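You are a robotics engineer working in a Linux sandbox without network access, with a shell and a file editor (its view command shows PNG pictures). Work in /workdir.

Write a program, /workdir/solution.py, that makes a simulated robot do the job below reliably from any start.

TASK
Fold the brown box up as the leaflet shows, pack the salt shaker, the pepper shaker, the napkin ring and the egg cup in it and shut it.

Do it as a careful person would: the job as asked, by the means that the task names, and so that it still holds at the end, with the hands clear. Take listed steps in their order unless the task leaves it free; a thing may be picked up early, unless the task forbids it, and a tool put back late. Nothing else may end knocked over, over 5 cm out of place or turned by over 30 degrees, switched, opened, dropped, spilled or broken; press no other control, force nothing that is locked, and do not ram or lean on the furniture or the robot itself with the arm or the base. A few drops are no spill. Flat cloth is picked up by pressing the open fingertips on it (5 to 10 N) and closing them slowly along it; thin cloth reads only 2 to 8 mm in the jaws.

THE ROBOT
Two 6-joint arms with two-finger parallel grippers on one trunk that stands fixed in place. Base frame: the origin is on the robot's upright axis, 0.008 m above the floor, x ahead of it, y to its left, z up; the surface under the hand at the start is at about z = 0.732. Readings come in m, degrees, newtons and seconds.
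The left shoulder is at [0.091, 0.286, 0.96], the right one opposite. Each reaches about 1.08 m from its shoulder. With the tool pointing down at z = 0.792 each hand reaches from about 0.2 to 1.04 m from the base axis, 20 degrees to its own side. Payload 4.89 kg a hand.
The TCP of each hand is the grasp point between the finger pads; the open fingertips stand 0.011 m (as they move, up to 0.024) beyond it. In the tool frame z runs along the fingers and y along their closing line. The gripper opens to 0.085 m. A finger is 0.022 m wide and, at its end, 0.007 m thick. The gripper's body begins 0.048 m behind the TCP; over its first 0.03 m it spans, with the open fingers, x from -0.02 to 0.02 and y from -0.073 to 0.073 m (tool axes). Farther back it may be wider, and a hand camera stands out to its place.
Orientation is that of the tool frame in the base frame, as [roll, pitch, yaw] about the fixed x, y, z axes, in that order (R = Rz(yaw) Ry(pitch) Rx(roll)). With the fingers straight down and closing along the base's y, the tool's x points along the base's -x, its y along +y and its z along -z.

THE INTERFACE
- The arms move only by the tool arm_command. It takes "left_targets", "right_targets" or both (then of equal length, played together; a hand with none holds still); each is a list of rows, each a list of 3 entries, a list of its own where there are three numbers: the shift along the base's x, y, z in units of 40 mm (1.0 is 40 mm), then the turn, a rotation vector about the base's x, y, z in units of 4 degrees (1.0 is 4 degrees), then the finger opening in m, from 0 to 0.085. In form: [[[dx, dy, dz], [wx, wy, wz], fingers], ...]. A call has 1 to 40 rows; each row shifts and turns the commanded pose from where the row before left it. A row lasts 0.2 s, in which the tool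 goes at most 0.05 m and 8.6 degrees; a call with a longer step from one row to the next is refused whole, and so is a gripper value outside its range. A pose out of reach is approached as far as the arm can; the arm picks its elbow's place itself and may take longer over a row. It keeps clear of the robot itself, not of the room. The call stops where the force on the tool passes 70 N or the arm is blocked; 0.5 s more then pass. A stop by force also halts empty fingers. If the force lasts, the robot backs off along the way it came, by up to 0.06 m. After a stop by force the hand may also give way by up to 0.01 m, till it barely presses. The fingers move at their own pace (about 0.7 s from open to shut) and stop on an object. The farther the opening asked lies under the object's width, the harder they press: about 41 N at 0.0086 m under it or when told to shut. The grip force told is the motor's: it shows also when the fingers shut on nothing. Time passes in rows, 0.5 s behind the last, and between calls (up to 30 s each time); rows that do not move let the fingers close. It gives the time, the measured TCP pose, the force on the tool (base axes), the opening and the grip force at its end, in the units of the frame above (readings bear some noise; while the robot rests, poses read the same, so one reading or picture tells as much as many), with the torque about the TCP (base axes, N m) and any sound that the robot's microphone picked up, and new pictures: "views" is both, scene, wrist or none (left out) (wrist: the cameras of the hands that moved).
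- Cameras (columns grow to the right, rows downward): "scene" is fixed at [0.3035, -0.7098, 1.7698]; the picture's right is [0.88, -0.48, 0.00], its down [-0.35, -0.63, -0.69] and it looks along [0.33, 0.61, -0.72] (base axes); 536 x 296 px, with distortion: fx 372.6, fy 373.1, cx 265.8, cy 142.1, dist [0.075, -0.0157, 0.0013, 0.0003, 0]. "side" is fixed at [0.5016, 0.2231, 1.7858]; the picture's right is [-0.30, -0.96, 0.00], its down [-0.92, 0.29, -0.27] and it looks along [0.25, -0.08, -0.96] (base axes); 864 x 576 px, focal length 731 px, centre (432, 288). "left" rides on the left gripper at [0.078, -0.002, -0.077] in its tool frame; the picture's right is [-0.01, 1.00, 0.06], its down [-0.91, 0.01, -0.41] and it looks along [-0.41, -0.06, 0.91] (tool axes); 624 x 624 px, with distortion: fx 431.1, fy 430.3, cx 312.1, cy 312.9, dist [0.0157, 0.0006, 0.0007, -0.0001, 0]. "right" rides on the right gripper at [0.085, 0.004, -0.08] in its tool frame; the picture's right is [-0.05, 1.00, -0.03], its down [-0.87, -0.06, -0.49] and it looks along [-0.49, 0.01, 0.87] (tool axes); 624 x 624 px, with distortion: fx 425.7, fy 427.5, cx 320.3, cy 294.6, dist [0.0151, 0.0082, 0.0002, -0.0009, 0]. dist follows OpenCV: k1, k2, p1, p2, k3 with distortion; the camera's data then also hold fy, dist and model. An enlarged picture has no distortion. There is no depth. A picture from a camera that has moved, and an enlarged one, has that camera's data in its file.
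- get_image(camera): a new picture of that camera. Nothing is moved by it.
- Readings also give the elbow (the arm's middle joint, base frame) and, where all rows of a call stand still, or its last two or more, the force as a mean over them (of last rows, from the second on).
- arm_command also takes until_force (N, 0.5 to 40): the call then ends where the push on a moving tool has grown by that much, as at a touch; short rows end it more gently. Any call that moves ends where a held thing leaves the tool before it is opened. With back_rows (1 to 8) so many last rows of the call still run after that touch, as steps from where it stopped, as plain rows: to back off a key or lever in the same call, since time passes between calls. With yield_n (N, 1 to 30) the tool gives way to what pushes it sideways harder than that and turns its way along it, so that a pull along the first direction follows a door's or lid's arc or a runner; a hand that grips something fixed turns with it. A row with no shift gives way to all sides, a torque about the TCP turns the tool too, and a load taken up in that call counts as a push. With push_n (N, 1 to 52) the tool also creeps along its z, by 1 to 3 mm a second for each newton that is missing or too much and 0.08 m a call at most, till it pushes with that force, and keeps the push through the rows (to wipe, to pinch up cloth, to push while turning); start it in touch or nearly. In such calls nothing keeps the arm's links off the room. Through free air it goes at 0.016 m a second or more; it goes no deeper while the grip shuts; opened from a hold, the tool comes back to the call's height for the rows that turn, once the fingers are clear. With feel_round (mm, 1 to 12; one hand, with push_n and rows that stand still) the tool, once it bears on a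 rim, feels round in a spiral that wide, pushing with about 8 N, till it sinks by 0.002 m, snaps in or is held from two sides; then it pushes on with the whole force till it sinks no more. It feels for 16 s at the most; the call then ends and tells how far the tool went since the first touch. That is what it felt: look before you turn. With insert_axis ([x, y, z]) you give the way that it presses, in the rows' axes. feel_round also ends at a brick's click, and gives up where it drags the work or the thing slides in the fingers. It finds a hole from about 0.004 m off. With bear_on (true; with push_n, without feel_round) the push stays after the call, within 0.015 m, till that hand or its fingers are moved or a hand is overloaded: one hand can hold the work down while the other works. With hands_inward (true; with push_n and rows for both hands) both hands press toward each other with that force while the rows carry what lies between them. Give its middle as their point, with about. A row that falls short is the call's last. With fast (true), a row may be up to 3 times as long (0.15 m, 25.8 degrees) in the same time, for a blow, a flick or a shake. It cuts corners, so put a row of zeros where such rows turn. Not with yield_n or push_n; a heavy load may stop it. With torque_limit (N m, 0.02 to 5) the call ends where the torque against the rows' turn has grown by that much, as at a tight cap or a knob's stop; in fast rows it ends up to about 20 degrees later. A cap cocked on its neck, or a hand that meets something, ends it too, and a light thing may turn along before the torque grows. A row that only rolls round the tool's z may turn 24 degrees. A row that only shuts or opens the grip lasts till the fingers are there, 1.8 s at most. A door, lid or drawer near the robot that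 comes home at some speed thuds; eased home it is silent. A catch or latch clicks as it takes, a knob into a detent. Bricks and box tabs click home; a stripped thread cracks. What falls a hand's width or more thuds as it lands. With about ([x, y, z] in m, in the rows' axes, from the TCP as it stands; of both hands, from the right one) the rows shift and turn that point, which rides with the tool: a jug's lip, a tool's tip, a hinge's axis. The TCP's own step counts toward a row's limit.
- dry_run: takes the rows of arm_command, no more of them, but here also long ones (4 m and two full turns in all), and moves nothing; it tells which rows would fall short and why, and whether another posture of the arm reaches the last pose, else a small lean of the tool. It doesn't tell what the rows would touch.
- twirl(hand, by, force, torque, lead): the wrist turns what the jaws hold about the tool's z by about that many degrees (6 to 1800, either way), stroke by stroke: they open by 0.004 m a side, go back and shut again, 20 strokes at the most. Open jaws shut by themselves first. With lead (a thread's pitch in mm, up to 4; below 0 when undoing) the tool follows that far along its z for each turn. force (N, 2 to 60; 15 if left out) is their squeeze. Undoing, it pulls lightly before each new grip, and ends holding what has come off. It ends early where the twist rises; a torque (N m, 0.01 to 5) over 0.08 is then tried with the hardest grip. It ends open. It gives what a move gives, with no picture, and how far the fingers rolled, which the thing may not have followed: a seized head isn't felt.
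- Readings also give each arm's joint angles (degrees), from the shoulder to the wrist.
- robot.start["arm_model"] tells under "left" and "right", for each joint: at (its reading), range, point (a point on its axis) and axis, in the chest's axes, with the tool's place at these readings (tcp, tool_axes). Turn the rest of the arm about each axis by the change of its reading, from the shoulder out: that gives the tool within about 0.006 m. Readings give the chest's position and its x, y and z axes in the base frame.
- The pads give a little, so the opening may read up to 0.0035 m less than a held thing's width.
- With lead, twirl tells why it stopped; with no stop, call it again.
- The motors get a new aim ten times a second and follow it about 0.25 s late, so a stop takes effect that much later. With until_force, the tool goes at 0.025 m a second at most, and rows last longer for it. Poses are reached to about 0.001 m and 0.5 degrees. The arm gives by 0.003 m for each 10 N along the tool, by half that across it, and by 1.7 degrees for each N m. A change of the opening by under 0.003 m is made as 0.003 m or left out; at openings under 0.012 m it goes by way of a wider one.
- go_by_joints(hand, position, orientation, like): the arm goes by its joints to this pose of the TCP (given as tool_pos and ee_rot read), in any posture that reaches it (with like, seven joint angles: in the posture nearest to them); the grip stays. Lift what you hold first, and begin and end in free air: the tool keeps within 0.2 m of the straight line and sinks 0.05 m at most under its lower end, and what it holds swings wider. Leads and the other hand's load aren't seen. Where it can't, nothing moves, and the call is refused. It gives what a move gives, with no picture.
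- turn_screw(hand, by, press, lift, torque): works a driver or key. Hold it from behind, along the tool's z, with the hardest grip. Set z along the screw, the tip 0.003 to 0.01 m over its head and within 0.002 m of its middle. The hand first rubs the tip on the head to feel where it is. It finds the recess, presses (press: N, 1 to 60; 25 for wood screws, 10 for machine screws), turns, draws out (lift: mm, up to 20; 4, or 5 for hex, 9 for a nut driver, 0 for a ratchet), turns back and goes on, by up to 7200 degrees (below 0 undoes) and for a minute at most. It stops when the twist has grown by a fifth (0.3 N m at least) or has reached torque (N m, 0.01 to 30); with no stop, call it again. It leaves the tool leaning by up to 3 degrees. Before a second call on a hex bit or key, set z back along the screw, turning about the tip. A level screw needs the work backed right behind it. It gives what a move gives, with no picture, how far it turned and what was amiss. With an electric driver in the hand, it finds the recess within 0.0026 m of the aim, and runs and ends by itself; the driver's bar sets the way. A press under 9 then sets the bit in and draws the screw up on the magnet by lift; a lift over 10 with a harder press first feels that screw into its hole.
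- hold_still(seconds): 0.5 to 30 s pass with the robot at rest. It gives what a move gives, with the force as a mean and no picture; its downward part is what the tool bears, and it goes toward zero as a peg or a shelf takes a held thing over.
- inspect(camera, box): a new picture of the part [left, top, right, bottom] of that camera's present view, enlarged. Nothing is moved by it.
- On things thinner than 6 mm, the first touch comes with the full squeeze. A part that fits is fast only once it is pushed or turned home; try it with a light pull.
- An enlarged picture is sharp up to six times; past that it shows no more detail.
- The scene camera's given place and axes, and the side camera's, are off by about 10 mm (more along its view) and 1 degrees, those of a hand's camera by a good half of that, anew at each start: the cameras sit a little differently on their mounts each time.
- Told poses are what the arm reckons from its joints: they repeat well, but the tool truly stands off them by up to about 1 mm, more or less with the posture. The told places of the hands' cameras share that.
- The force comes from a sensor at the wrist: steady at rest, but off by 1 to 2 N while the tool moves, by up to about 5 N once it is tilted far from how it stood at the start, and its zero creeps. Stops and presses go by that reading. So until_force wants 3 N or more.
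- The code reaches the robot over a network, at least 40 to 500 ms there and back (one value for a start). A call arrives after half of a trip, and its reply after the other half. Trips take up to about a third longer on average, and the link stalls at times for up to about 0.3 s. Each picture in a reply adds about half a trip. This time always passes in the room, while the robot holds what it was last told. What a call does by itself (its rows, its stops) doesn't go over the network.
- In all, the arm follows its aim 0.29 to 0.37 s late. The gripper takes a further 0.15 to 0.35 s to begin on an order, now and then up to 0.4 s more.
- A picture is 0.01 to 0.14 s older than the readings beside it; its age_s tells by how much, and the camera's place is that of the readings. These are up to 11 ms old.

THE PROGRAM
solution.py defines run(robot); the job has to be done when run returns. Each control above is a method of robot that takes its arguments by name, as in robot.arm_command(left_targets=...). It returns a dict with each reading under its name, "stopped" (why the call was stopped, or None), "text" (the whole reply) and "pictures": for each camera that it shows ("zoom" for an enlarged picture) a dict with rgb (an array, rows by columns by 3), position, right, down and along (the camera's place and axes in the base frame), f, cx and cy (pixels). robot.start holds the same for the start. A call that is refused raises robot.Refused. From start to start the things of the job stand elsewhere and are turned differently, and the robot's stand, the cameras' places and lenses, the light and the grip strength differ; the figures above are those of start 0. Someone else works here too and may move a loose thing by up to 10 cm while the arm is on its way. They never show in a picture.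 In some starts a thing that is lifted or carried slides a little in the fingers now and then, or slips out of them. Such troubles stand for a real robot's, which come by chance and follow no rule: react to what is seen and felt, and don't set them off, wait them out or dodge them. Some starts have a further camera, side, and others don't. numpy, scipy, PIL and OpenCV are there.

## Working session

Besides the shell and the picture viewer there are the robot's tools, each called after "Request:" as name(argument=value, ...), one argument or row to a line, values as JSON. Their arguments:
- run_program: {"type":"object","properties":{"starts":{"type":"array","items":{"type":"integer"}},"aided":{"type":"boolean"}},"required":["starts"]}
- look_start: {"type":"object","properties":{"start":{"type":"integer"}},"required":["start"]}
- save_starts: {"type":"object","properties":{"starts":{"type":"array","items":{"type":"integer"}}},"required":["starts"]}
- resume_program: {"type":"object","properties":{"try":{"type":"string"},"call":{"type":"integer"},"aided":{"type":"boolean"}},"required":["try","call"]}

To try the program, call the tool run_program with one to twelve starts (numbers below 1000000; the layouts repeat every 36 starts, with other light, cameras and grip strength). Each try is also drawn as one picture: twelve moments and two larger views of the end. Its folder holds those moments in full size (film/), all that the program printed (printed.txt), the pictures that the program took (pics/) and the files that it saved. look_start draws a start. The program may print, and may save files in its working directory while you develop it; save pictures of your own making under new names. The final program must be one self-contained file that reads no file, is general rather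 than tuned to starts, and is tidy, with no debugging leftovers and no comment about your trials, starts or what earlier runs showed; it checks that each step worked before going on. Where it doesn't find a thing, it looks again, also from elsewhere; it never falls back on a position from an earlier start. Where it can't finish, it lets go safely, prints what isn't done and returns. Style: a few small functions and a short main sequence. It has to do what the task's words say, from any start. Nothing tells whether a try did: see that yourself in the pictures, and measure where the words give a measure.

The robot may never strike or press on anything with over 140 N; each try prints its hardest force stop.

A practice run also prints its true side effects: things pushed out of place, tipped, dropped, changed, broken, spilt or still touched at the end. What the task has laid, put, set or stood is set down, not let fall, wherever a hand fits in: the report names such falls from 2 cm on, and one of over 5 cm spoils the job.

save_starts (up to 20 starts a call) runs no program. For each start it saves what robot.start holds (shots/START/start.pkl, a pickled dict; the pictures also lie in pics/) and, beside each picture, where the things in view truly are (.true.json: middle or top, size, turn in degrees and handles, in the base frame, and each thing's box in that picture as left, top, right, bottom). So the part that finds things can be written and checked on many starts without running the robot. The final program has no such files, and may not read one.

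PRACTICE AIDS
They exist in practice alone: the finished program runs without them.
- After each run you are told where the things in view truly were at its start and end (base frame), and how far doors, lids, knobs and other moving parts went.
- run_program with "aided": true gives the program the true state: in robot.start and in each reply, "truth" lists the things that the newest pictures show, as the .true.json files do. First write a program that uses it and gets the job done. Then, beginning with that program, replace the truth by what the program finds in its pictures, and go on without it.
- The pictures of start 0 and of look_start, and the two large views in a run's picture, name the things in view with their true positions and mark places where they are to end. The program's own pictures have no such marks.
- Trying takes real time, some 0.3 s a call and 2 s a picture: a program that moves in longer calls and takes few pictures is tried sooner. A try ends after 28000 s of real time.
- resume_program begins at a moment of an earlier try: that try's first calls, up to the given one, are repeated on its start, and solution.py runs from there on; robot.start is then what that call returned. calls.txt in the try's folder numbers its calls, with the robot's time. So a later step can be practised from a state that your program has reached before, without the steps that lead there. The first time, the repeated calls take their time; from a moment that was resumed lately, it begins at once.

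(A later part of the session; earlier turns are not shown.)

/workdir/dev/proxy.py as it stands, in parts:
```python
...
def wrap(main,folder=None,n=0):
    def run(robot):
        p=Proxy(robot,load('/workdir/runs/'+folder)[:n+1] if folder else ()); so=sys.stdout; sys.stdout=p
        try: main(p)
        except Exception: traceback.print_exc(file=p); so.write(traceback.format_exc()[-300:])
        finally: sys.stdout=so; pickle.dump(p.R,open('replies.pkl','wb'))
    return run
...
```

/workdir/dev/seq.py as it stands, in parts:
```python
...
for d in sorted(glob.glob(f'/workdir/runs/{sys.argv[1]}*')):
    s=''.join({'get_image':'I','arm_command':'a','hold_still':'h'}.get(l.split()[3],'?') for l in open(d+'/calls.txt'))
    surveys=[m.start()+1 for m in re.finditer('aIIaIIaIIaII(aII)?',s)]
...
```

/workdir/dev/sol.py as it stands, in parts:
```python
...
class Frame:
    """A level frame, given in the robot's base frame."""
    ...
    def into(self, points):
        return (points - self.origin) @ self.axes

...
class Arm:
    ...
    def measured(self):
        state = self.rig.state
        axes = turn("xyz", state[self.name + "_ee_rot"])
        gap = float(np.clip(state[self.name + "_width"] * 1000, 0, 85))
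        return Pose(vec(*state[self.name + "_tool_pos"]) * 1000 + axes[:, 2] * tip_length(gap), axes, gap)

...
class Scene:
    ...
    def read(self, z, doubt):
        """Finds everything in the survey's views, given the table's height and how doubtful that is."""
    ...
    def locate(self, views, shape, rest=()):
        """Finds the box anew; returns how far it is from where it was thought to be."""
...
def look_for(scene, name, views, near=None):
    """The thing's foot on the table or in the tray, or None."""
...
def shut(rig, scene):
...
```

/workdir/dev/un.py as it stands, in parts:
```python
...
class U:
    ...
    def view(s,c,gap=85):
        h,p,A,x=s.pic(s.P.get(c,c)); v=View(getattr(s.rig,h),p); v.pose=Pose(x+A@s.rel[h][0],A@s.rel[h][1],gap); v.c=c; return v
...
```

View /workdir/dev/a.png

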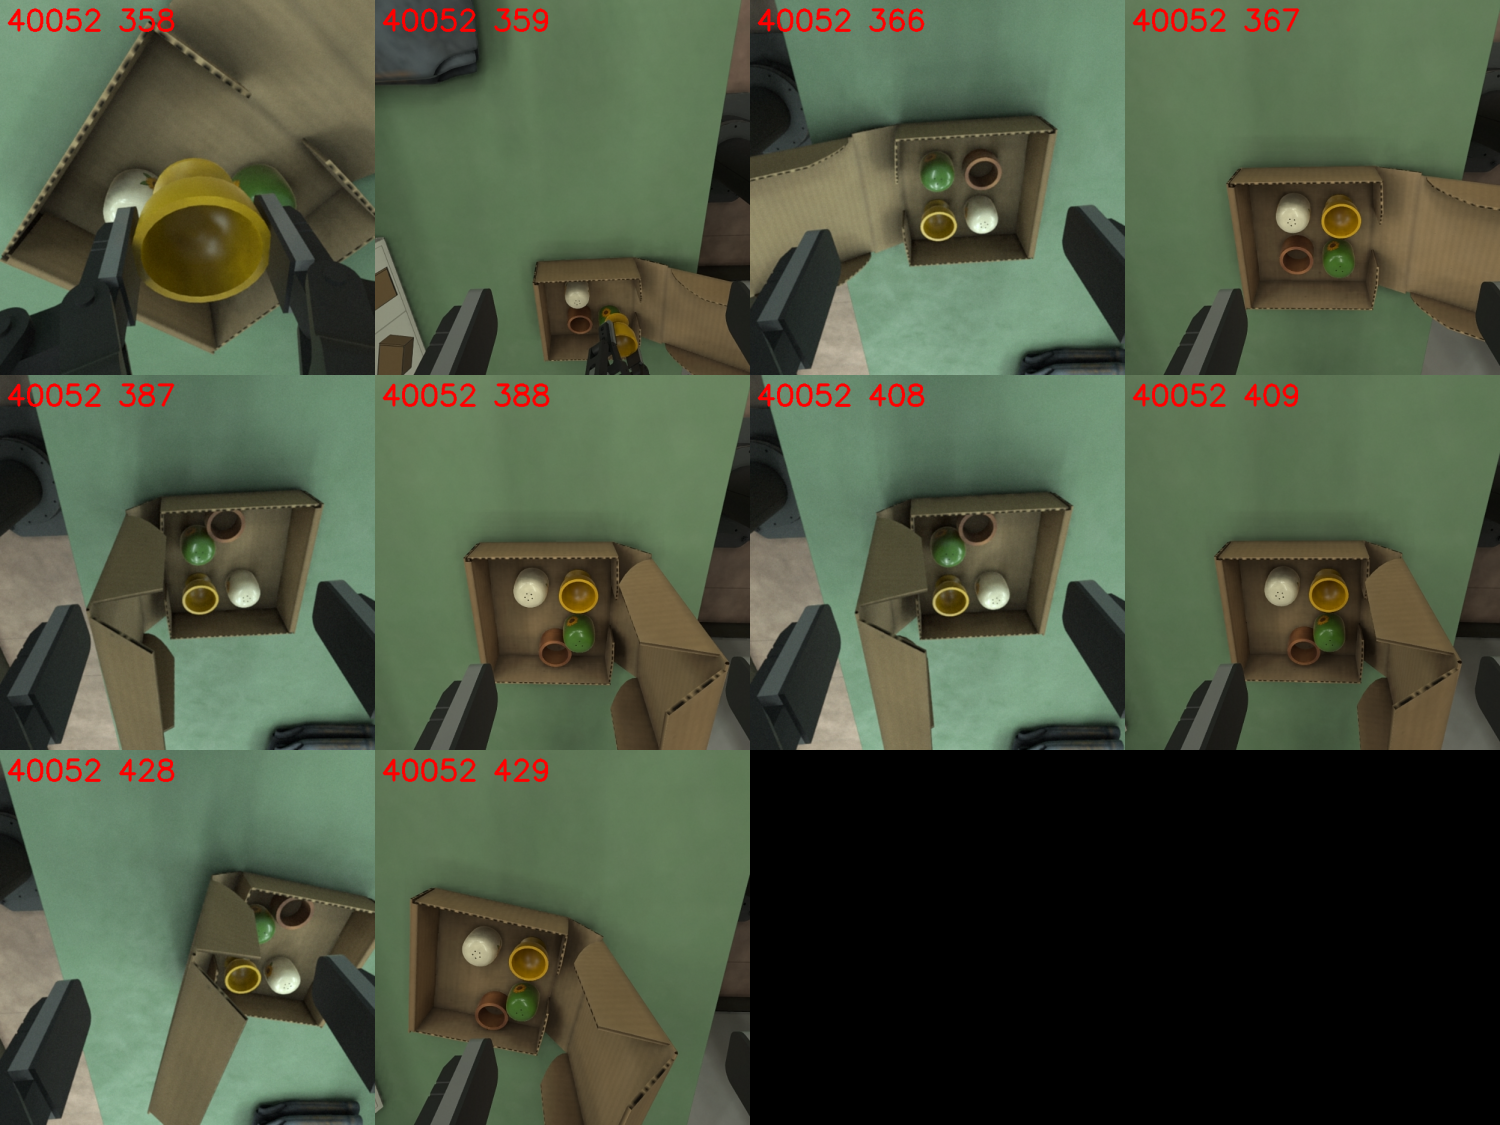

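View /workdir/runs/049_start40052/film.png

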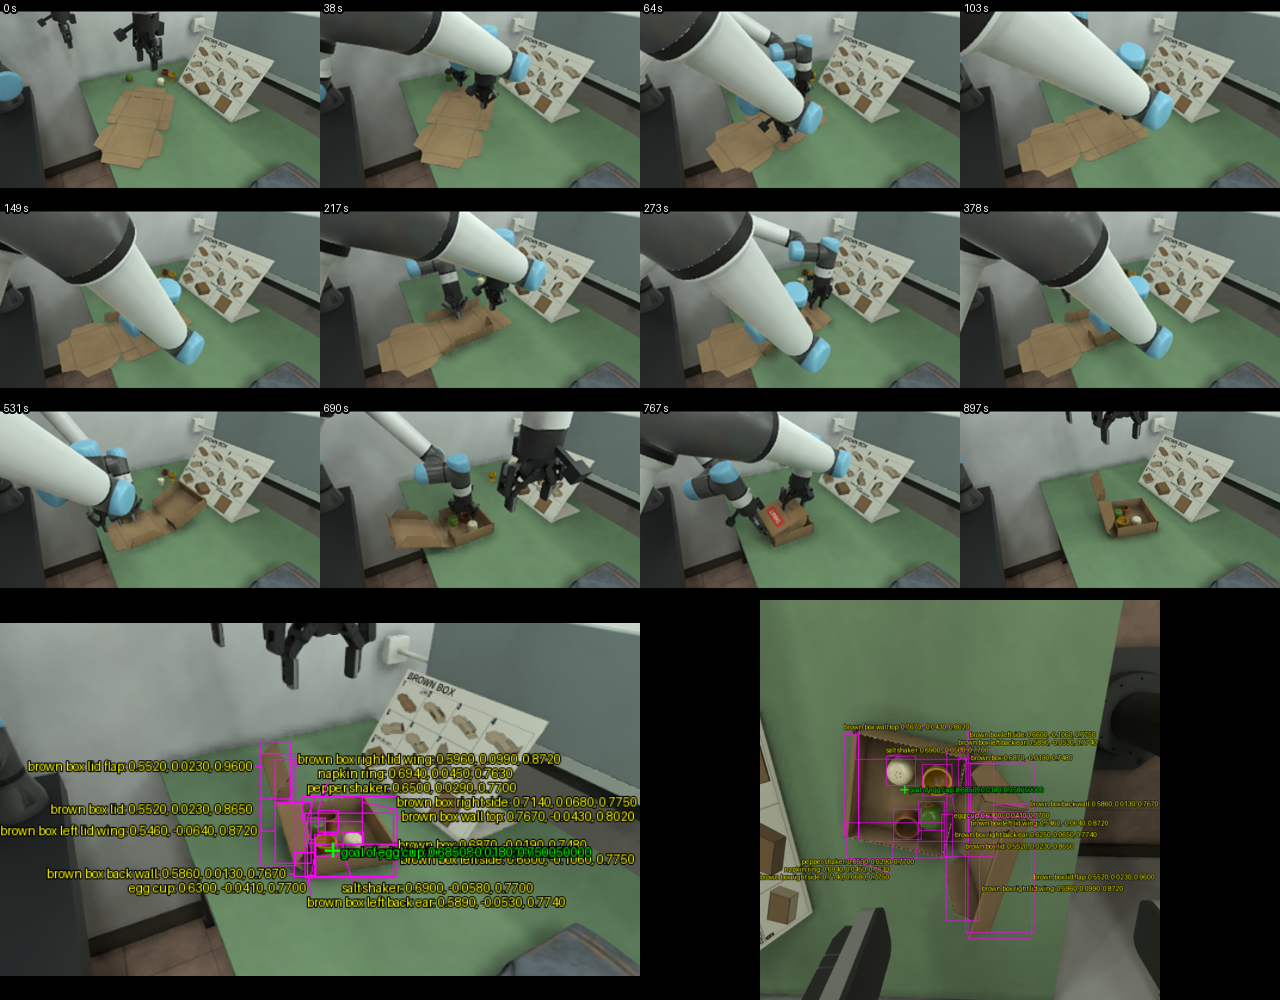

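```bash
cd /workdir && cat dev/wrapper.py dev/proxy.py dev/lg.sh dev/off.py dev/sub.py
```

```text
import sys; sys.path.insert(0,'/workdir/dev')
import sol
from proxy import wrap
run=wrap(sol.run)
import sys, pickle, time, traceback, numpy as np
from scipy.spatial.transform import Rotation as Rot
np.set_printoptions(precision=1,suppress=True,linewidth=200)
class Proxy:
    """logs every call with the truth to log.txt, and all replies (without pixels) to replies.pkl"""
    def __init__(s,r,old=()):
        s.old=old; s.r=r; s.start=old[0][2] if old else r.start; s.Refused=r.Refused; s.n=0; s.f=open('log.txt','w'); s.A={}; s.T={}; s.R=[]; s.note(s.start,'start',{})
    def write(s,t): s.f.write(t); s.f.flush()
    def flush(s): pass
    def note(s,r,name,kw):
        out=[]
        for t in r.get('truth') or []:
            n=t['name']; s.T[n]=t
            if 'now' in t:
                k,v=''.join(w[0] for w in n.split()[2:]),round(t['now'])
                if abs(s.A.get(k,0)-v)>1: out.append('%s=%d'%(k,v)); s.A[k]=v
            elif 'inside' not in n and 'folded' not in n:
                v=np.array([*np.array(t['centre'])*1000,t['yaw'],t['tilt']]).round().astype(int)
                if abs(s.A.get(n,0)-v).max()>1: out.append('%s=%s'%(n.split()[0],','.join(map(str,v)))); s.A[n]=v
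        st=[f.name for f in traceback.extract_stack() if f.filename.endswith('sol.py') and f.name not in('go','move','run','shift')]
        hs=[h for h in('left','right') if (h+'_targets' in kw or name=='hold_still') and h+'_force' in r]
        def tip(h):
            w=r[h+'_width']*1000; p=np.array(r[h+'_tool_pos'])*1000+Rot.from_euler('xyz',r[h+'_ee_rot'],degrees=True).as_matrix()[:,2]*(np.sqrt(57.5**2-(w/2-5.7)**2)-33)
            return '%s %.0f,%.0f,%.1f w%.0f F%.0f,%.0f,%.0f'%(h[0],*p,w,*r[h+'_force'])
        ex=[l[:110] for l in r['text'].split('\n') if any(k in l for k in('heard','reach','stopped in','keeps','clear')) and 'as was asked' not in l]
        s.write(' '.join([str(s.n),'%.0fs'%r.get('time_s',0),'.'.join(st[-2:]),*map(tip,hs),*out,*ex,'touch'*('as was asked' in r['text'])])+'\n')
        s.R.append((name,kw,{**r,'pictures':{k:{a:b for a,b in v.items() if a!='rgb'} for k,v in (r.get('pictures') or {}).items()}},st,dict(s.T))); s.n+=1
    def __getattr__(s,name):
        def call(**kw):
            if s.n<len(s.old):
                assert s.old[s.n][0]==name,(s.n,name); r=s.old[s.n][2]
            else: r=getattr(s.r,name)(**kw)
            s.note(r,name,kw); return r
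        return call
def wrap(main,folder=None,n=0):
    def run(robot):
        p=Proxy(robot,load('/workdir/runs/'+folder)[:n+1] if folder else ()); so=sys.stdout; sys.stdout=p
        try: main(p)
        except Exception: traceback.print_exc(file=p); so.write(traceback.format_exc()[-300:])
        finally: sys.stdout=so; pickle.dump(p.R,open('replies.pkl','wb'))
    return run
def load(folder):
    """replies with their pictures"""
    import glob, cv2
    R=pickle.load(open(folder+'/replies.pkl','rb')); F={c:sorted(glob.glob(f'{folder}/pics/*_{c}.png')) for c in('left','right')}
    for c in F:
        P=[r[2]['pictures'][c] for r in R if c in r[2]['pictures']]
        for p,f in zip([p for p in P if 'file' not in p][::-1],F[c][::-1]): p['file']=f
        for p in P: p['rgb']=cv2.imread(p['file'])[...,::-1]
    return R
# usage: lg.sh folder from to
awk -v a=$2 -v b=${3:-9999} '$2~/^[0-9]+s$/{n=$1} n>=a&&n<=b' /workdir/runs/$1/log.txt | awk '!(/look_down [lr]|\.look *$|park|__init__|lift|touch [lr]|wait/ && !/=|reach|stopped|heard/)' | sed -E 's/^([0-9]+) [0-9]+s [a-z_<>]+\./\1 /; s/-0([, ])/0\1/g' | cut -c1-190
from sol import *
from proxy import load
import pickle,time,types,glob,sys
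poses=np.load('/workdir/dev/poses.npy')
def surveyed(folder,**kw):
    R=load(folder); rig=Rig(types.SimpleNamespace(start=R[0][2])); n=int(folder.split('start')[1])%36
    V=[View(getattr(rig,r[1]['camera']),r[2]['pictures'][r[1]['camera']]) for r in [r for r in R if r[0]=='get_image'][:10]]
    tb=Frame(*poses[n,:2]*1000,R[0][4]['brown box']['foot_top_z'][0]*1000,np.degrees(poses[n,2]))
    return R,rig,V,tb
def err(b,tb): return np.r_[b.origin-tb.origin,(b.yaw-tb.yaw+180)%360-180]
import re
def opened(folder):
    """replies and a rig with the run's camera calibration"""
    folder='/workdir/runs/'+folder; R=load(folder); rig=Rig(types.SimpleNamespace(start=R[0][2]))
    def view(i):
        rig.state=[r[2] for r in R[:i] if r[0]!='get_image'][-1]
        return View(getattr(rig,R[i][1]['camera']),R[i][2]['pictures'][R[i][1]['camera']])
    sc=Scene.__new__(Scene); sc.views=[view(i) for i in range(15) if R[i][0]=='get_image']; sc.read(R[0][4]['brown box']['foot_top_z'][0]*1000,.01); rig.scene=sc
    L=[l for l in open(folder+'/log.txt') if l.startswith('cal')][0]
    for a,t in zip(rig.arms,re.findall(r'\[(.*?)\]',L)[1:]): a.mount_error=np.array(t.split(),float)/([1]*6+[100])
    return R,rig,view,float(re.findall(r'\[(.*?)\]',L)[0].split()[2])
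def sheet(ims,n,size):
    ims=[cv2.resize(i,size,interpolation=cv2.INTER_AREA) for i in ims]; ims+=[ims[0]*0]*(-len(ims)%n)
    cv2.imwrite('/workdir/dev/a.png',np.vstack([np.hstack(ims[i:i+n]) for i in range(0,len(ims),n)]))
def sub(p,a,b):
    p='/workdir/src/'+p; s=open(p).read(); assert s.count(a)==1,(p,a,s.count(a)); open(p,'w').write(s.replace(a,b))
```

```bash
cd /workdir && sed -i "s/t\['yaw'\],t\['tilt'\]/t.get('yaw',0),t.get('tilt',0)/; s/elif 'inside' not in n and 'folded' not in n:/elif 'inside' not in n and 'folded' not in n and 'centre' in t:/" dev/proxy.py && cat > dev/live.py <<'E'
# attach a scene rebuilt from an unaided run's pictures to a resumed robot
import os,sys
def attach(robot,folder,call,z):
    d=os.getcwd(); os.chdir('/workdir/dev')
    import un,sol
    u=un.U(folder); sc=u.sc; sc.read(z,.01)
    sc.box=sol.Frame(565,0,z,-3); sc.locate([u.view(call-1),u.view(call)],sol.TRAY,sol.BEHIND_TRAY)
    V=[u.view(call-1),u.view(call)]
    for n in sol.THINGS:
        f=sol.look_for(sc,n,V,sc.box.origin)
        if f is not None: sc.things[n]=f
    os.chdir(d); rig=u.rig
    if robot:
        rig.robot,rig.state=robot,robot.start
        for a in rig.arms: a.aim=a.measured()
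    print('box',sc.box.origin,sc.box.yaw,{n:sc.box.into(f)[:2] for n,f in sc.things.items()})
    return rig,sc
if __name__=='__main__': attach(None,'049_start40052',367,746.4)
E
python dev/live.py; cat > solution.py <<'E'
import sys; sys.path.insert(0,'/workdir/dev')
import sol,live
from proxy import wrap
def main(robot):
    rig,scene=live.attach(robot,'049_start40052',367,746.4)
    sol.shut(rig,scene)
run=wrap(main)
E
```

```text
box [569.3   9.3 746.4] -3.249618792749992 {'salt shaker': array([ 21.7, -39.4]), 'pepper shaker': array([-38.5,  32.1]), 'napkin ring': array([18.3, 29.8]), 'egg cup': array([-40.1, -35.6])}
```

Request:
resume_program(
  try="049_start40052",
  call=365,
  aided=true,
)

```text
start 40052: the program ran to its end; ended at 790 s after 20 calls; force stops 0; side effects: none; picture: runs/050_start40052/film.png
truly, at the start (base frame, m): brown box middle [0.629, 0.131, 0.748], turned 138.0 degrees; salt shaker middle [0.827, 0.282, 0.767], turned 37.0 degrees; brown box inside top [0.628, 0.13, 0.75], turned 138.0 degrees; pepper shaker middle [0.688, 0.423, 0.767], turned -17.0 degrees; napkin ring middle [0.924, 0.38, 0.76], turned -115.0 degrees; egg cup middle [0.919, 0.297, 0.767], turned -86.0 degrees; brown box left lid wing middle [0.558, -0.108, 0.748], turned to 0.0 degrees (shut 90.0, open 0.0); brown box lid middle [0.48, -0.033, 0.748], turned to 0.0 degrees (shut 90.0, open 0.0); brown box left back ear middle [0.641, -0.031, 0.748], turned to 0.0 degrees (shut 90.0, open 0.0); brown box back wall middle [0.553, 0.047, 0.748], turned to -0.0 degrees (shut 90.0, open 0.0); brown box lid flap middle [0.411, -0.11, 0.748], turned to 0.0 degrees (shut 90.0, open 0.0); brown box right lid wing middle [0.398,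 0.036, 0.748], turned to 0.0 degrees (shut 90.0, open 0.0); brown box left side middle [0.716, 0.052, 0.748], turned to 0.0 degrees (shut 90.0, open 0.0); brown box right back ear middle [0.466, 0.127, 0.748], turned to 0.0 degrees (shut 90.0, open 0.0); brown box right side middle [0.541, 0.21, 0.748], turned to 0.0 degrees (shut 90.0, open 0.0); brown box right front ear middle [0.616, 0.294, 0.748], turned to -0.0 degrees (shut 90.0, open 0.0)
truly, at the end (base frame, m): brown box middle [0.573, 0.009, 0.748], turned 87.0 degrees; salt shaker middle [0.59, -0.029, 0.77], turned 77.0 degrees; brown box inside top [0.571, 0.009, 0.75], turned 87.0 degrees; pepper shaker middle [0.533, 0.045, 0.77], turned 18.0 degrees; napkin ring middle [0.592, 0.039, 0.763], turned -176.0 degrees; egg cup middle [0.528, -0.026, 0.77], turned -121.0 degrees; brown box left lid wing middle [0.564, -0.076, 0.779], turned to 96.9 degrees (shut 90.0, open 0.0); brown box right lid wing middle [0.573, 0.094, 0.779], turned to 95.4 degrees (shut 90.0, open 0.0); brown box left side middle [0.568, -0.083, 0.775], turned to 89.4 degrees (shut 90.0, open 0.0); brown box right side middle [0.578, 0.1, 0.775], turned to 89.7 degrees (shut 90.0, open 0.0); brown box right back ear middle [0.493, 0.075, 0.775], turned to 89.5 degrees (shut 90.0, open 0.0); brown box lid middle [0.566, 0.009, 0.8], turned to 93.1 degrees (shut 90.0, open 0.0); brown box left back ear middle [0.486, -0.049, 0.775], turned to 89.6 degrees (shut 90.0, open 0.0); brown box wall top middle [0.656, 0.004, 0.802], turned to 78.6 degrees (shut 90.0, open 0.0); brown box left front ear middle [0.653, -0.058, 0.775], turned to 89.6 degrees (shut 90.0, open 0.0); brown box back wall middle [0.485, 0.013, 0.775], turned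 to 87.7 degrees (shut 90.0, open 0.0)
truly, parts that move: brown box left lid wing turns from 90 (shut) to 0 (open) degrees: 0 at the start, 0 to 163.3 on the way, 96.9 at the end; brown box lid turns from 90 (shut) to 0 (open) degrees: 0 at the start, -1.8 to 93.1 on the way, 93.1 at the end; brown box left back ear turns from 90 (shut) to 0 (open) degrees: 0 at the start, -36.6 to 146 on the way, 89.6 at the end; brown box back wall turns from 90 (shut) to 0 (open) degrees: -0 at the start, -1.2 to 90.5 on the way, 87.7 at the end; brown box lid flap turns from 90 (shut) to 0 (open) degrees: 0 at the start, 0 to 102.2 on the way, 86.7 at the end; brown box right lid wing turns from 90 (shut) to 0 (open) degrees: 0 at the start, 0 to 160.3 on the way, 95.4 at the end; brown box left side turns from 90 (shut) to 0 (open) degrees: 0 at the start, 0 to 148.8 on the way, 89.4 at the end; brown box right back ear turns from 90 (shut) to 0 (open) degrees: 0 at the start, -39.2 to 143.7 on the way, 89.5 at the end
```

```bash
cd /workdir; cat runs/050_start40052/log.txt | cut -c1-210; cat runs/050_start40052/calls.txt | tail -20 | tr '\n' ';'| sed 's/arm_command/a/g; s/get_image/I/g'; ls runs/049_start40052/film; python -c "
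import cv2,glob
i=cv2.imread(glob.glob('runs/049_start40052/film/10_*')[0]); print(i.shape); h,w=i.shape[:2]
cv2.imwrite('dev/a.png',cv2.resize(i[int(h*.25):int(h*.85),int(w*.2):int(w*.65)],None,fx=4,fy=4,interpolation=cv2.INTER_CUBIC))"
cat > solution.py <<'E'
import sys; sys.path.insert(0,'/workdir/dev')
from proxy import wrap
def main(robot):
    for c in ('left','right','scene'): robot.get_image(camera=c)
    robot.hold_still(seconds=0.5)
run=wrap(main)
E
```

```text
0 736s  brown=570,8,748,87,0 salt=587,-30,770,77,0 pepper=532,44,770,18,0 napkin=589,39,763,-176,0 egg=528,-26,770,-121,0 ls=89 rs=90 rlw=96 rbe=84 lbe=86 llw=98 lfe=90 wt=79 rfe=90 iw=100 
box [569.3   9.3 746.4] -3.249618792749992 {'salt shaker': array([ 21.7, -39.4]), 'pepper shaker': array([-38.5,  32.1]), 'napkin ring': array([18.3, 29.8]), 'egg cup': array([-40.1, -35.6])}
1 743s shut.bring_lid_over l 241,28,964.0 w0 F0,0,1 r 684,2,856.0 w0 F0,-1,-1 fw=90 lf=58 
2 745s shut.bring_lid_over r 669,3,780.1 w0 F1,-0,-2 
3 746s shut.bring_lid_over l 241,28,784.0 w0 F-1,0,2 pepper=534,44,770,18,0 napkin=591,39,763,-176,0 lf=62 l=-2 
4 752s shut.bring_lid_over l 529,12,860.8 w0 F-1,0,4 l=37 lf=58 bw=90 
5 754s shut.bring_lid_over r 709,1,916.2 w0 F-0,-0,-1 brown=574,8,748,87,0 salt=590,-30,770,77,0 egg=530,-26,770,-121,0 rbe=90 lbe=90 
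6 756s shut.bring_lid_over l 523,12,828.3 w0 F-1,1,5 l=53 
7 757s shut.bring_lid_over r 632,5,896.5 w70 F0,-0,-1 
8 759s shut.bring_lid_over r 632,6,861.8 w70 F0,-0,1 l=61 
9 760s shut.bring_lid_over l 498,13,857.2 w0 F-1,0,1 napkin=593,38,763,-176,0 
10 763s shut.tuck_lid_in l 435,17,856.3 w85 F-0,0,1 
11 765s shut.tuck_lid_in l 471,14,782.2 w85 F-0,0,1 
12 770s shut.tuck_lid_in r 608,7,813.4 w71 F2,0,0 brown=570,8,748,87,0 salt=587,-30,770,77,0 pepper=531,45,770,18,0 napkin=589,39,763,-176,0 egg=526,-26,770,-121,0 bw=87 lf=97 l=82 
13 772s shut.tuck_lid_in r 615,6,806.0 w70 F1,-1,2 brown=573,9,748,87,0 salt=590,-29,770,77,0 pepper=533,45,770,18,0 napkin=592,39,763,-176,0 egg=528,-26,770,-121,0 l=93 lf=87 
14 783s tuck_lid_in.wait l 471,15,782.4 w85 F-0,0,1 r 615,7,805.8 w70 F1,-1,2 
15 784s shut.tuck_lid_in r 615,7,825.6 w70 F0,-1,-1 
16 785s shut.tuck_lid_in l 451,15,782.8 w85 F0,0,1 
17 786s shut.tuck_lid_in l 451,16,882.4 w85 F0,0,1 r 615,6,925.6 w70 F-0,-0,-1 
18 790s find_box.look_down l 532,141,1006.5 w85 F-0,0,-0 r 532,-119,1006.7 w85 F-0,-0,-0 
19 0s look_down.look 
20 0s look_down.look 
tray [570.    9.1 746.4] -3.247404921723464
out [np.float32(0.0), np.float32(0.0)]
366 743.0 s a;367 744.7 s a;368 746.4 s a;369 752.1 s a;370 753.8 s a;371 755.7 s a;372 757.2 s a;373 758.9 s a;374 759.8 s a;375 762.9 s a;376 765.0 s a;377 769.8 s a;378 772.1 s a;379 782.7 s hold_still;380 784.2 s a;381 785.1 s a;382 786.4 s a;383 790.0 s a;384 790.1 s I;385 790.3 s I;00_0s.png
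01_38s.png
02_64s.png
03_103s.png
04_149s.png
05_217s.png
06_273s.png
07_378s.png
08_531s.png
09_690s.png
10_767s.png
11_897s.png
(400, 640, 3)
```

View /workdir/dev/a.png

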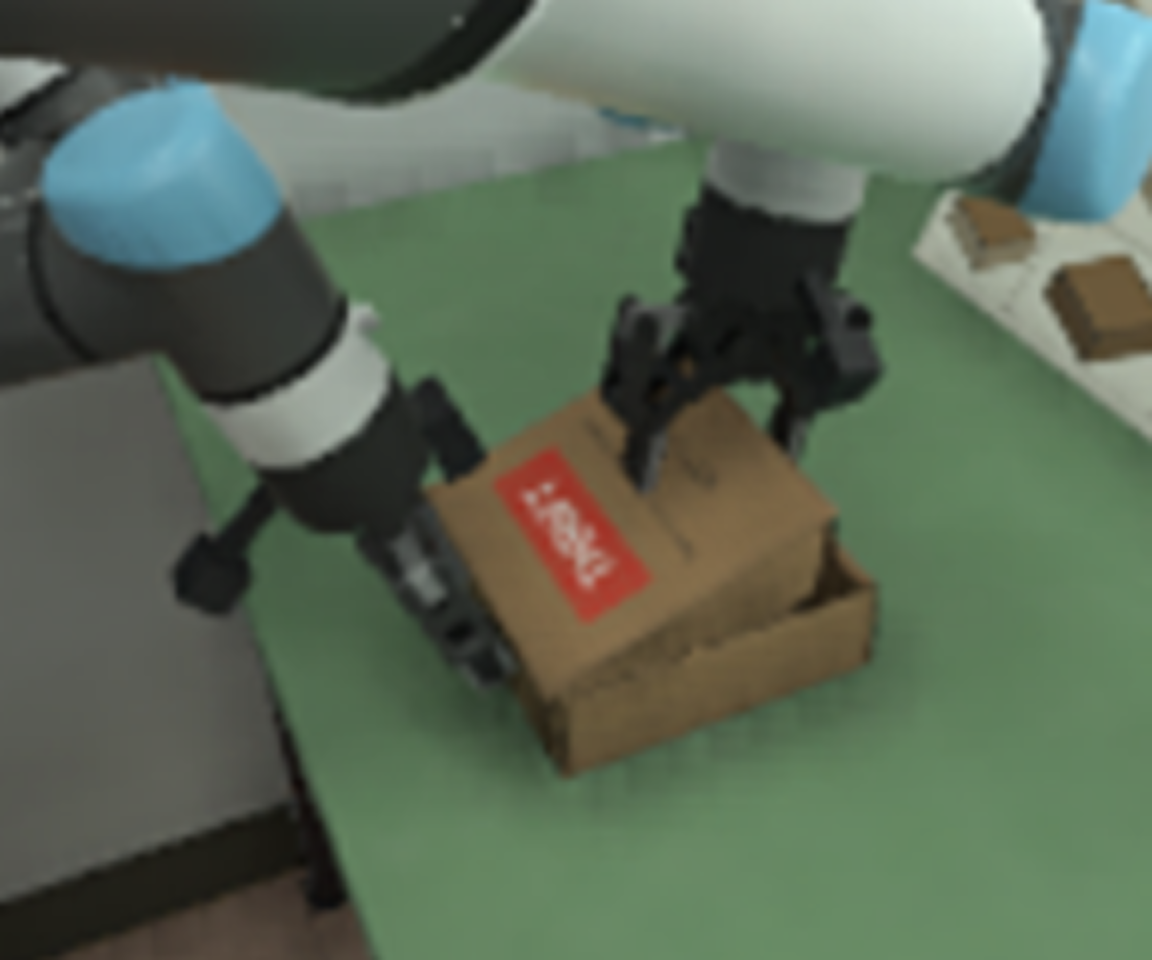

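Request:
resume_program(
  try="049_start40052",
  call=376,
  aided=true,
)

```text
start 40052: the program ran to its end; ended at 758 s after 4 calls; force stops 0; side effects: order box lid is still touched; picture: runs/051_start40052/film.png
truly, at the start (base frame, m): brown box middle [0.629, 0.131, 0.748], turned 138.0 degrees; salt shaker middle [0.827, 0.282, 0.767], turned 37.0 degrees; brown box inside top [0.628, 0.13, 0.75], turned 138.0 degrees; pepper shaker middle [0.688, 0.423, 0.767], turned -17.0 degrees; napkin ring middle [0.924, 0.38, 0.76], turned -115.0 degrees; egg cup middle [0.919, 0.297, 0.767], turned -86.0 degrees; brown box left lid wing middle [0.558, -0.108, 0.748], turned to 0.0 degrees (shut 90.0, open 0.0); brown box lid middle [0.48, -0.033, 0.748], turned to 0.0 degrees (shut 90.0, open 0.0); brown box left back ear middle [0.641, -0.031, 0.748], turned to 0.0 degrees (shut 90.0, open 0.0); brown box back wall middle [0.553, 0.047, 0.748], turned to -0.0 degrees (shut 90.0, open 0.0); brown box lid flap middle [0.411, -0.11, 0.748], turned to 0.0 degrees (shut 90.0, open 0.0); brown box right lid wing middle [0.398, 0.036, 0.748], turned to 0.0 degrees (shut 90.0, open 0.0); brown box left side middle [0.716, 0.052, 0.748], turned to 0.0 degrees (shut 90.0, open 0.0); brown box right back ear middle [0.466, 0.127, 0.748], turned to 0.0 degrees (shut 90.0, open 0.0); brown box right side middle [0.541, 0.21, 0.748], turned to 0.0 degrees (shut 90.0, open 0.0); brown box right front ear middle [0.616, 0.294, 0.748], turned to -0.0 degrees (shut 90.0, open 0.0)
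truly, at the end (base frame, m): brown box middle [0.573, 0.008, 0.748], turned 87.0 degrees; salt shaker middle [0.59, -0.03, 0.77], turned 77.0 degrees; brown box inside top [0.571, 0.008, 0.75], turned 87.0 degrees; pepper shaker middle [0.532, 0.044, 0.77], turned 23.0 degrees; napkin ring middle [0.566, 0.073, 0.763], turned 160.0 degrees; egg cup middle [0.53, -0.027, 0.77], turned -121.0 degrees; brown box lid flap middle [0.65, 0.004, 0.867], turned to 58.4 degrees (shut 90.0, open 0.0); brown box wall top middle [0.657, 0.004, 0.802], turned to 78.6 degrees (shut 90.0, open 0.0); brown box lid middle [0.559, 0.009, 0.84], turned to 61.3 degrees (shut 90.0, open 0.0); brown box inner wall middle [0.653, 0.004, 0.776], turned to 100.4 degrees (shut 90.0, open 0.0); brown box back wall middle [0.487, 0.013, 0.775], turned to 90.5 degrees (shut 90.0, open 0.0); brown box front wall middle [0.66, 0.004, 0.775], turned to 89.6 degrees (shut 90.0, open 0.0); brown box left lid wing middle [0.567, -0.076, 0.823], turned to 97.5 degrees (shut 90.0, open 0.0); brown box right lid wing middle [0.576, 0.093, 0.823], turned to 95.7 degrees (shut 90.0, open 0.0); brown box left back ear middle [0.487, -0.05, 0.775], turned to 90.0 degrees (shut 90.0, open 0.0); brown box right back ear middle [0.493, 0.075, 0.775], turned to 90.0 degrees (shut 90.0, open 0.0)
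truly, parts that move: brown box left lid wing turns from 90 (shut) to 0 (open) degrees: 0 at the start, 0 to 97.6 on the way, 97.5 at the end; brown box lid turns from 90 (shut) to 0 (open) degrees: 0 at the start, -1.8 to 61.4 on the way, 61.3 at the end; brown box left back ear turns from 90 (shut) to 0 (open) degrees: 0 at the start, 0 to 90 on the way, 90 at the end; brown box back wall turns from 90 (shut) to 0 (open) degrees: -0 at the start, -0 to 90.5 on the way, 90.5 at the end; brown box lid flap turns from 90 (shut) to 0 (open) degrees: 0 at the start, 0 to 60.9 on the way, 58.4 at the end; brown box right lid wing turns from 90 (shut) to 0 (open) degrees: 0 at the start, 0 to 95.8 on the way, 95.7 at the end; brown box left side turns from 90 (shut) to 0 (open) degrees: 0 at the start, 0 to 88.7 on the way, 88.7 at the end; brown box right back ear turns from 90 (shut) to 0 (open) degrees: 0 at the start, 0 to 90 on the way, 90 at the end
```

Request:
resume_program(
  try="049_start40052",
  call=370,
  aided=true,
)

```text
start 40052: the program ran to its end; ended at 745 s after 4 calls; force stops 0; side effects: order box front is still touched; order box flap is still touched; picture: runs/052_start40052/film.png
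truly, at the start (base frame, m): brown box middle [0.629, 0.131, 0.748], turned 138.0 degrees; salt shaker middle [0.827, 0.282, 0.767], turned 37.0 degrees; brown box inside top [0.628, 0.13, 0.75], turned 138.0 degrees; pepper shaker middle [0.688, 0.423, 0.767], turned -17.0 degrees; napkin ring middle [0.924, 0.38, 0.76], turned -115.0 degrees; egg cup middle [0.919, 0.297, 0.767], turned -86.0 degrees; brown box left lid wing middle [0.558, -0.108, 0.748], turned to 0.0 degrees (shut 90.0, open 0.0); brown box lid middle [0.48, -0.033, 0.748], turned to 0.0 degrees (shut 90.0, open 0.0); brown box left back ear middle [0.641, -0.031, 0.748], turned to 0.0 degrees (shut 90.0, open 0.0); brown box back wall middle [0.553, 0.047, 0.748], turned to -0.0 degrees (shut 90.0, open 0.0); brown box lid flap middle [0.411, -0.11, 0.748], turned to 0.0 degrees (shut 90.0, open 0.0); brown box right lid wing middle [0.398, 0.036, 0.748], turned to 0.0 degrees (shut 90.0, open 0.0); brown box left side middle [0.716, 0.052, 0.748], turned to 0.0 degrees (shut 90.0, open 0.0); brown box right back ear middle [0.466, 0.127, 0.748], turned to 0.0 degrees (shut 90.0, open 0.0); brown box right side middle [0.541, 0.21, 0.748], turned to 0.0 degrees (shut 90.0, open 0.0); brown box right front ear middle [0.616, 0.294, 0.748], turned to -0.0 degrees (shut 90.0, open 0.0)
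truly, at the end (base frame, m): brown box middle [0.572, 0.008, 0.748], turned 87.0 degrees; salt shaker middle [0.589, -0.03, 0.77], turned 77.0 degrees; brown box inside top [0.57, 0.008, 0.75], turned 87.0 degrees; pepper shaker middle [0.534, 0.044, 0.77], turned 18.0 degrees; napkin ring middle [0.591, 0.038, 0.763], turned -176.0 degrees; egg cup middle [0.529, -0.026, 0.77], turned -121.0 degrees; brown box wall top middle [0.655, 0.004, 0.802], turned to 78.7 degrees (shut 90.0, open 0.0); brown box front wall middle [0.658, 0.003, 0.775], turned to 89.6 degrees (shut 90.0, open 0.0); brown box inner wall middle [0.651, 0.004, 0.776], turned to 100.4 degrees (shut 90.0, open 0.0); brown box lid flap middle [0.285, 0.023, 0.856], turned to 60.8 degrees (shut 90.0, open 0.0); brown box left front ear middle [0.652, -0.059, 0.775], turned to 89.6 degrees (shut 90.0, open 0.0); brown box lid middle [0.362, 0.019, 0.802], turned to -1.8 degrees (shut 90.0, open 0.0); brown box right side middle [0.577, 0.099, 0.775], turned to 90.0 degrees (shut 90.0, open 0.0); brown box left side middle [0.567, -0.084, 0.775], turned to 88.7 degrees (shut 90.0, open 0.0); brown box left lid wing middle [0.363, -0.065, 0.823], turned to 97.6 degrees (shut 90.0, open 0.0); brown box right lid wing middle [0.372, 0.104, 0.823], turned to 95.8 degrees (shut 90.0, open 0.0)
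truly, parts that move: brown box left lid wing turns from 90 (shut) to 0 (open) degrees: 0 at the start, 0 to 97.6 on the way, 97.6 at the end; brown box lid turns from 90 (shut) to 0 (open) degrees: 0 at the start, -1.8 to 0 on the way, -1.8 at the end; brown box left back ear turns from 90 (shut) to 0 (open) degrees: 0 at the start, 0 to 85.5 on the way, 85.5 at the end; brown box back wall turns from 90 (shut) to 0 (open) degrees: -0 at the start, -0 to 25.9 on the way, 25.9 at the end; brown box lid flap turns from 90 (shut) to 0 (open) degrees: 0 at the start, 0 to 60.9 on the way, 60.8 at the end; brown box right lid wing turns from 90 (shut) to 0 (open) degrees: 0 at the start, 0 to 95.8 on the way, 95.8 at the end; brown box left side turns from 90 (shut) to 0 (open) degrees: 0 at the start, 0 to 88.7 on the way, 88.7 at the end; brown box right back ear turns from 90 (shut) to 0 (open) degrees: 0 at the start, 0 to 84.5 on the way, 84.5 at the end
```

Request:
resume_program(
  try="049_start40052",
  call=373,
  aided=true,
)

```text
start 40052: the program ran to its end; ended at 754 s after 4 calls; force stops 0; side effects: order box lid is still touched; picture: runs/053_start40052/film.png
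truly, at the start (base frame, m): brown box middle [0.629, 0.131, 0.748], turned 138.0 degrees; salt shaker middle [0.827, 0.282, 0.767], turned 37.0 degrees; brown box inside top [0.628, 0.13, 0.75], turned 138.0 degrees; pepper shaker middle [0.688, 0.423, 0.767], turned -17.0 degrees; napkin ring middle [0.924, 0.38, 0.76], turned -115.0 degrees; egg cup middle [0.919, 0.297, 0.767], turned -86.0 degrees; brown box left lid wing middle [0.558, -0.108, 0.748], turned to 0.0 degrees (shut 90.0, open 0.0); brown box lid middle [0.48, -0.033, 0.748], turned to 0.0 degrees (shut 90.0, open 0.0); brown box left back ear middle [0.641, -0.031, 0.748], turned to 0.0 degrees (shut 90.0, open 0.0); brown box back wall middle [0.553, 0.047, 0.748], turned to -0.0 degrees (shut 90.0, open 0.0); brown box lid flap middle [0.411, -0.11, 0.748], turned to 0.0 degrees (shut 90.0, open 0.0); brown box right lid wing middle [0.398, 0.036, 0.748], turned to 0.0 degrees (shut 90.0, open 0.0); brown box left side middle [0.716, 0.052, 0.748], turned to 0.0 degrees (shut 90.0, open 0.0); brown box right back ear middle [0.466, 0.127, 0.748], turned to 0.0 degrees (shut 90.0, open 0.0); brown box right side middle [0.541, 0.21, 0.748], turned to 0.0 degrees (shut 90.0, open 0.0); brown box right front ear middle [0.616, 0.294, 0.748], turned to -0.0 degrees (shut 90.0, open 0.0)
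truly, at the end (base frame, m): brown box middle [0.573, 0.008, 0.748], turned 87.0 degrees; salt shaker middle [0.59, -0.03, 0.77], turned 77.0 degrees; brown box inside top [0.571, 0.008, 0.75], turned 87.0 degrees; pepper shaker middle [0.532, 0.044, 0.77], turned 23.0 degrees; napkin ring middle [0.565, 0.073, 0.763], turned 160.0 degrees; egg cup middle [0.53, -0.026, 0.77], turned -121.0 degrees; brown box lid middle [0.552, 0.009, 0.849], turned to 53.4 degrees (shut 90.0, open 0.0); brown box back wall middle [0.486, 0.013, 0.775], turned to 90.5 degrees (shut 90.0, open 0.0); brown box lid flap middle [0.638, 0.005, 0.889], turned to 58.4 degrees (shut 90.0, open 0.0); brown box left back ear middle [0.486, -0.05, 0.775], turned to 90.0 degrees (shut 90.0, open 0.0); brown box right back ear middle [0.493, 0.075, 0.775], turned to 90.0 degrees (shut 90.0, open 0.0); brown box left lid wing middle [0.563, -0.076, 0.835], turned to 97.5 degrees (shut 90.0, open 0.0); brown box right lid wing middle [0.572, 0.093, 0.835], turned to 95.7 degrees (shut 90.0, open 0.0); brown box left side middle [0.568, -0.084, 0.775], turned to 88.7 degrees (shut 90.0, open 0.0); brown box right side middle [0.577, 0.1, 0.775], turned to 89.7 degrees (shut 90.0, open 0.0); brown box wall top middle [0.656, 0.004, 0.802], turned to 78.6 degrees (shut 90.0, open 0.0)
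truly, parts that move: brown box left lid wing turns from 90 (shut) to 0 (open) degrees: 0 at the start, 0 to 97.6 on the way, 97.5 at the end; brown box lid turns from 90 (shut) to 0 (open) degrees: 0 at the start, -1.8 to 53.4 on the way, 53.4 at the end; brown box left back ear turns from 90 (shut) to 0 (open) degrees: 0 at the start, 0 to 90 on the way, 90 at the end; brown box back wall turns from 90 (shut) to 0 (open) degrees: -0 at the start, -0 to 90.5 on the way, 90.5 at the end; brown box lid flap turns from 90 (shut) to 0 (open) degrees: 0 at the start, 0 to 60.9 on the way, 58.4 at the end; brown box right lid wing turns from 90 (shut) to 0 (open) degrees: 0 at the start, 0 to 95.8 on the way, 95.7 at the end; brown box left side turns from 90 (shut) to 0 (open) degrees: 0 at the start, 0 to 88.7 on the way, 88.7 at the end; brown box right back ear turns from 90 (shut) to 0 (open) degrees: 0 at the start, 0 to 90 on the way, 90 at the end
```

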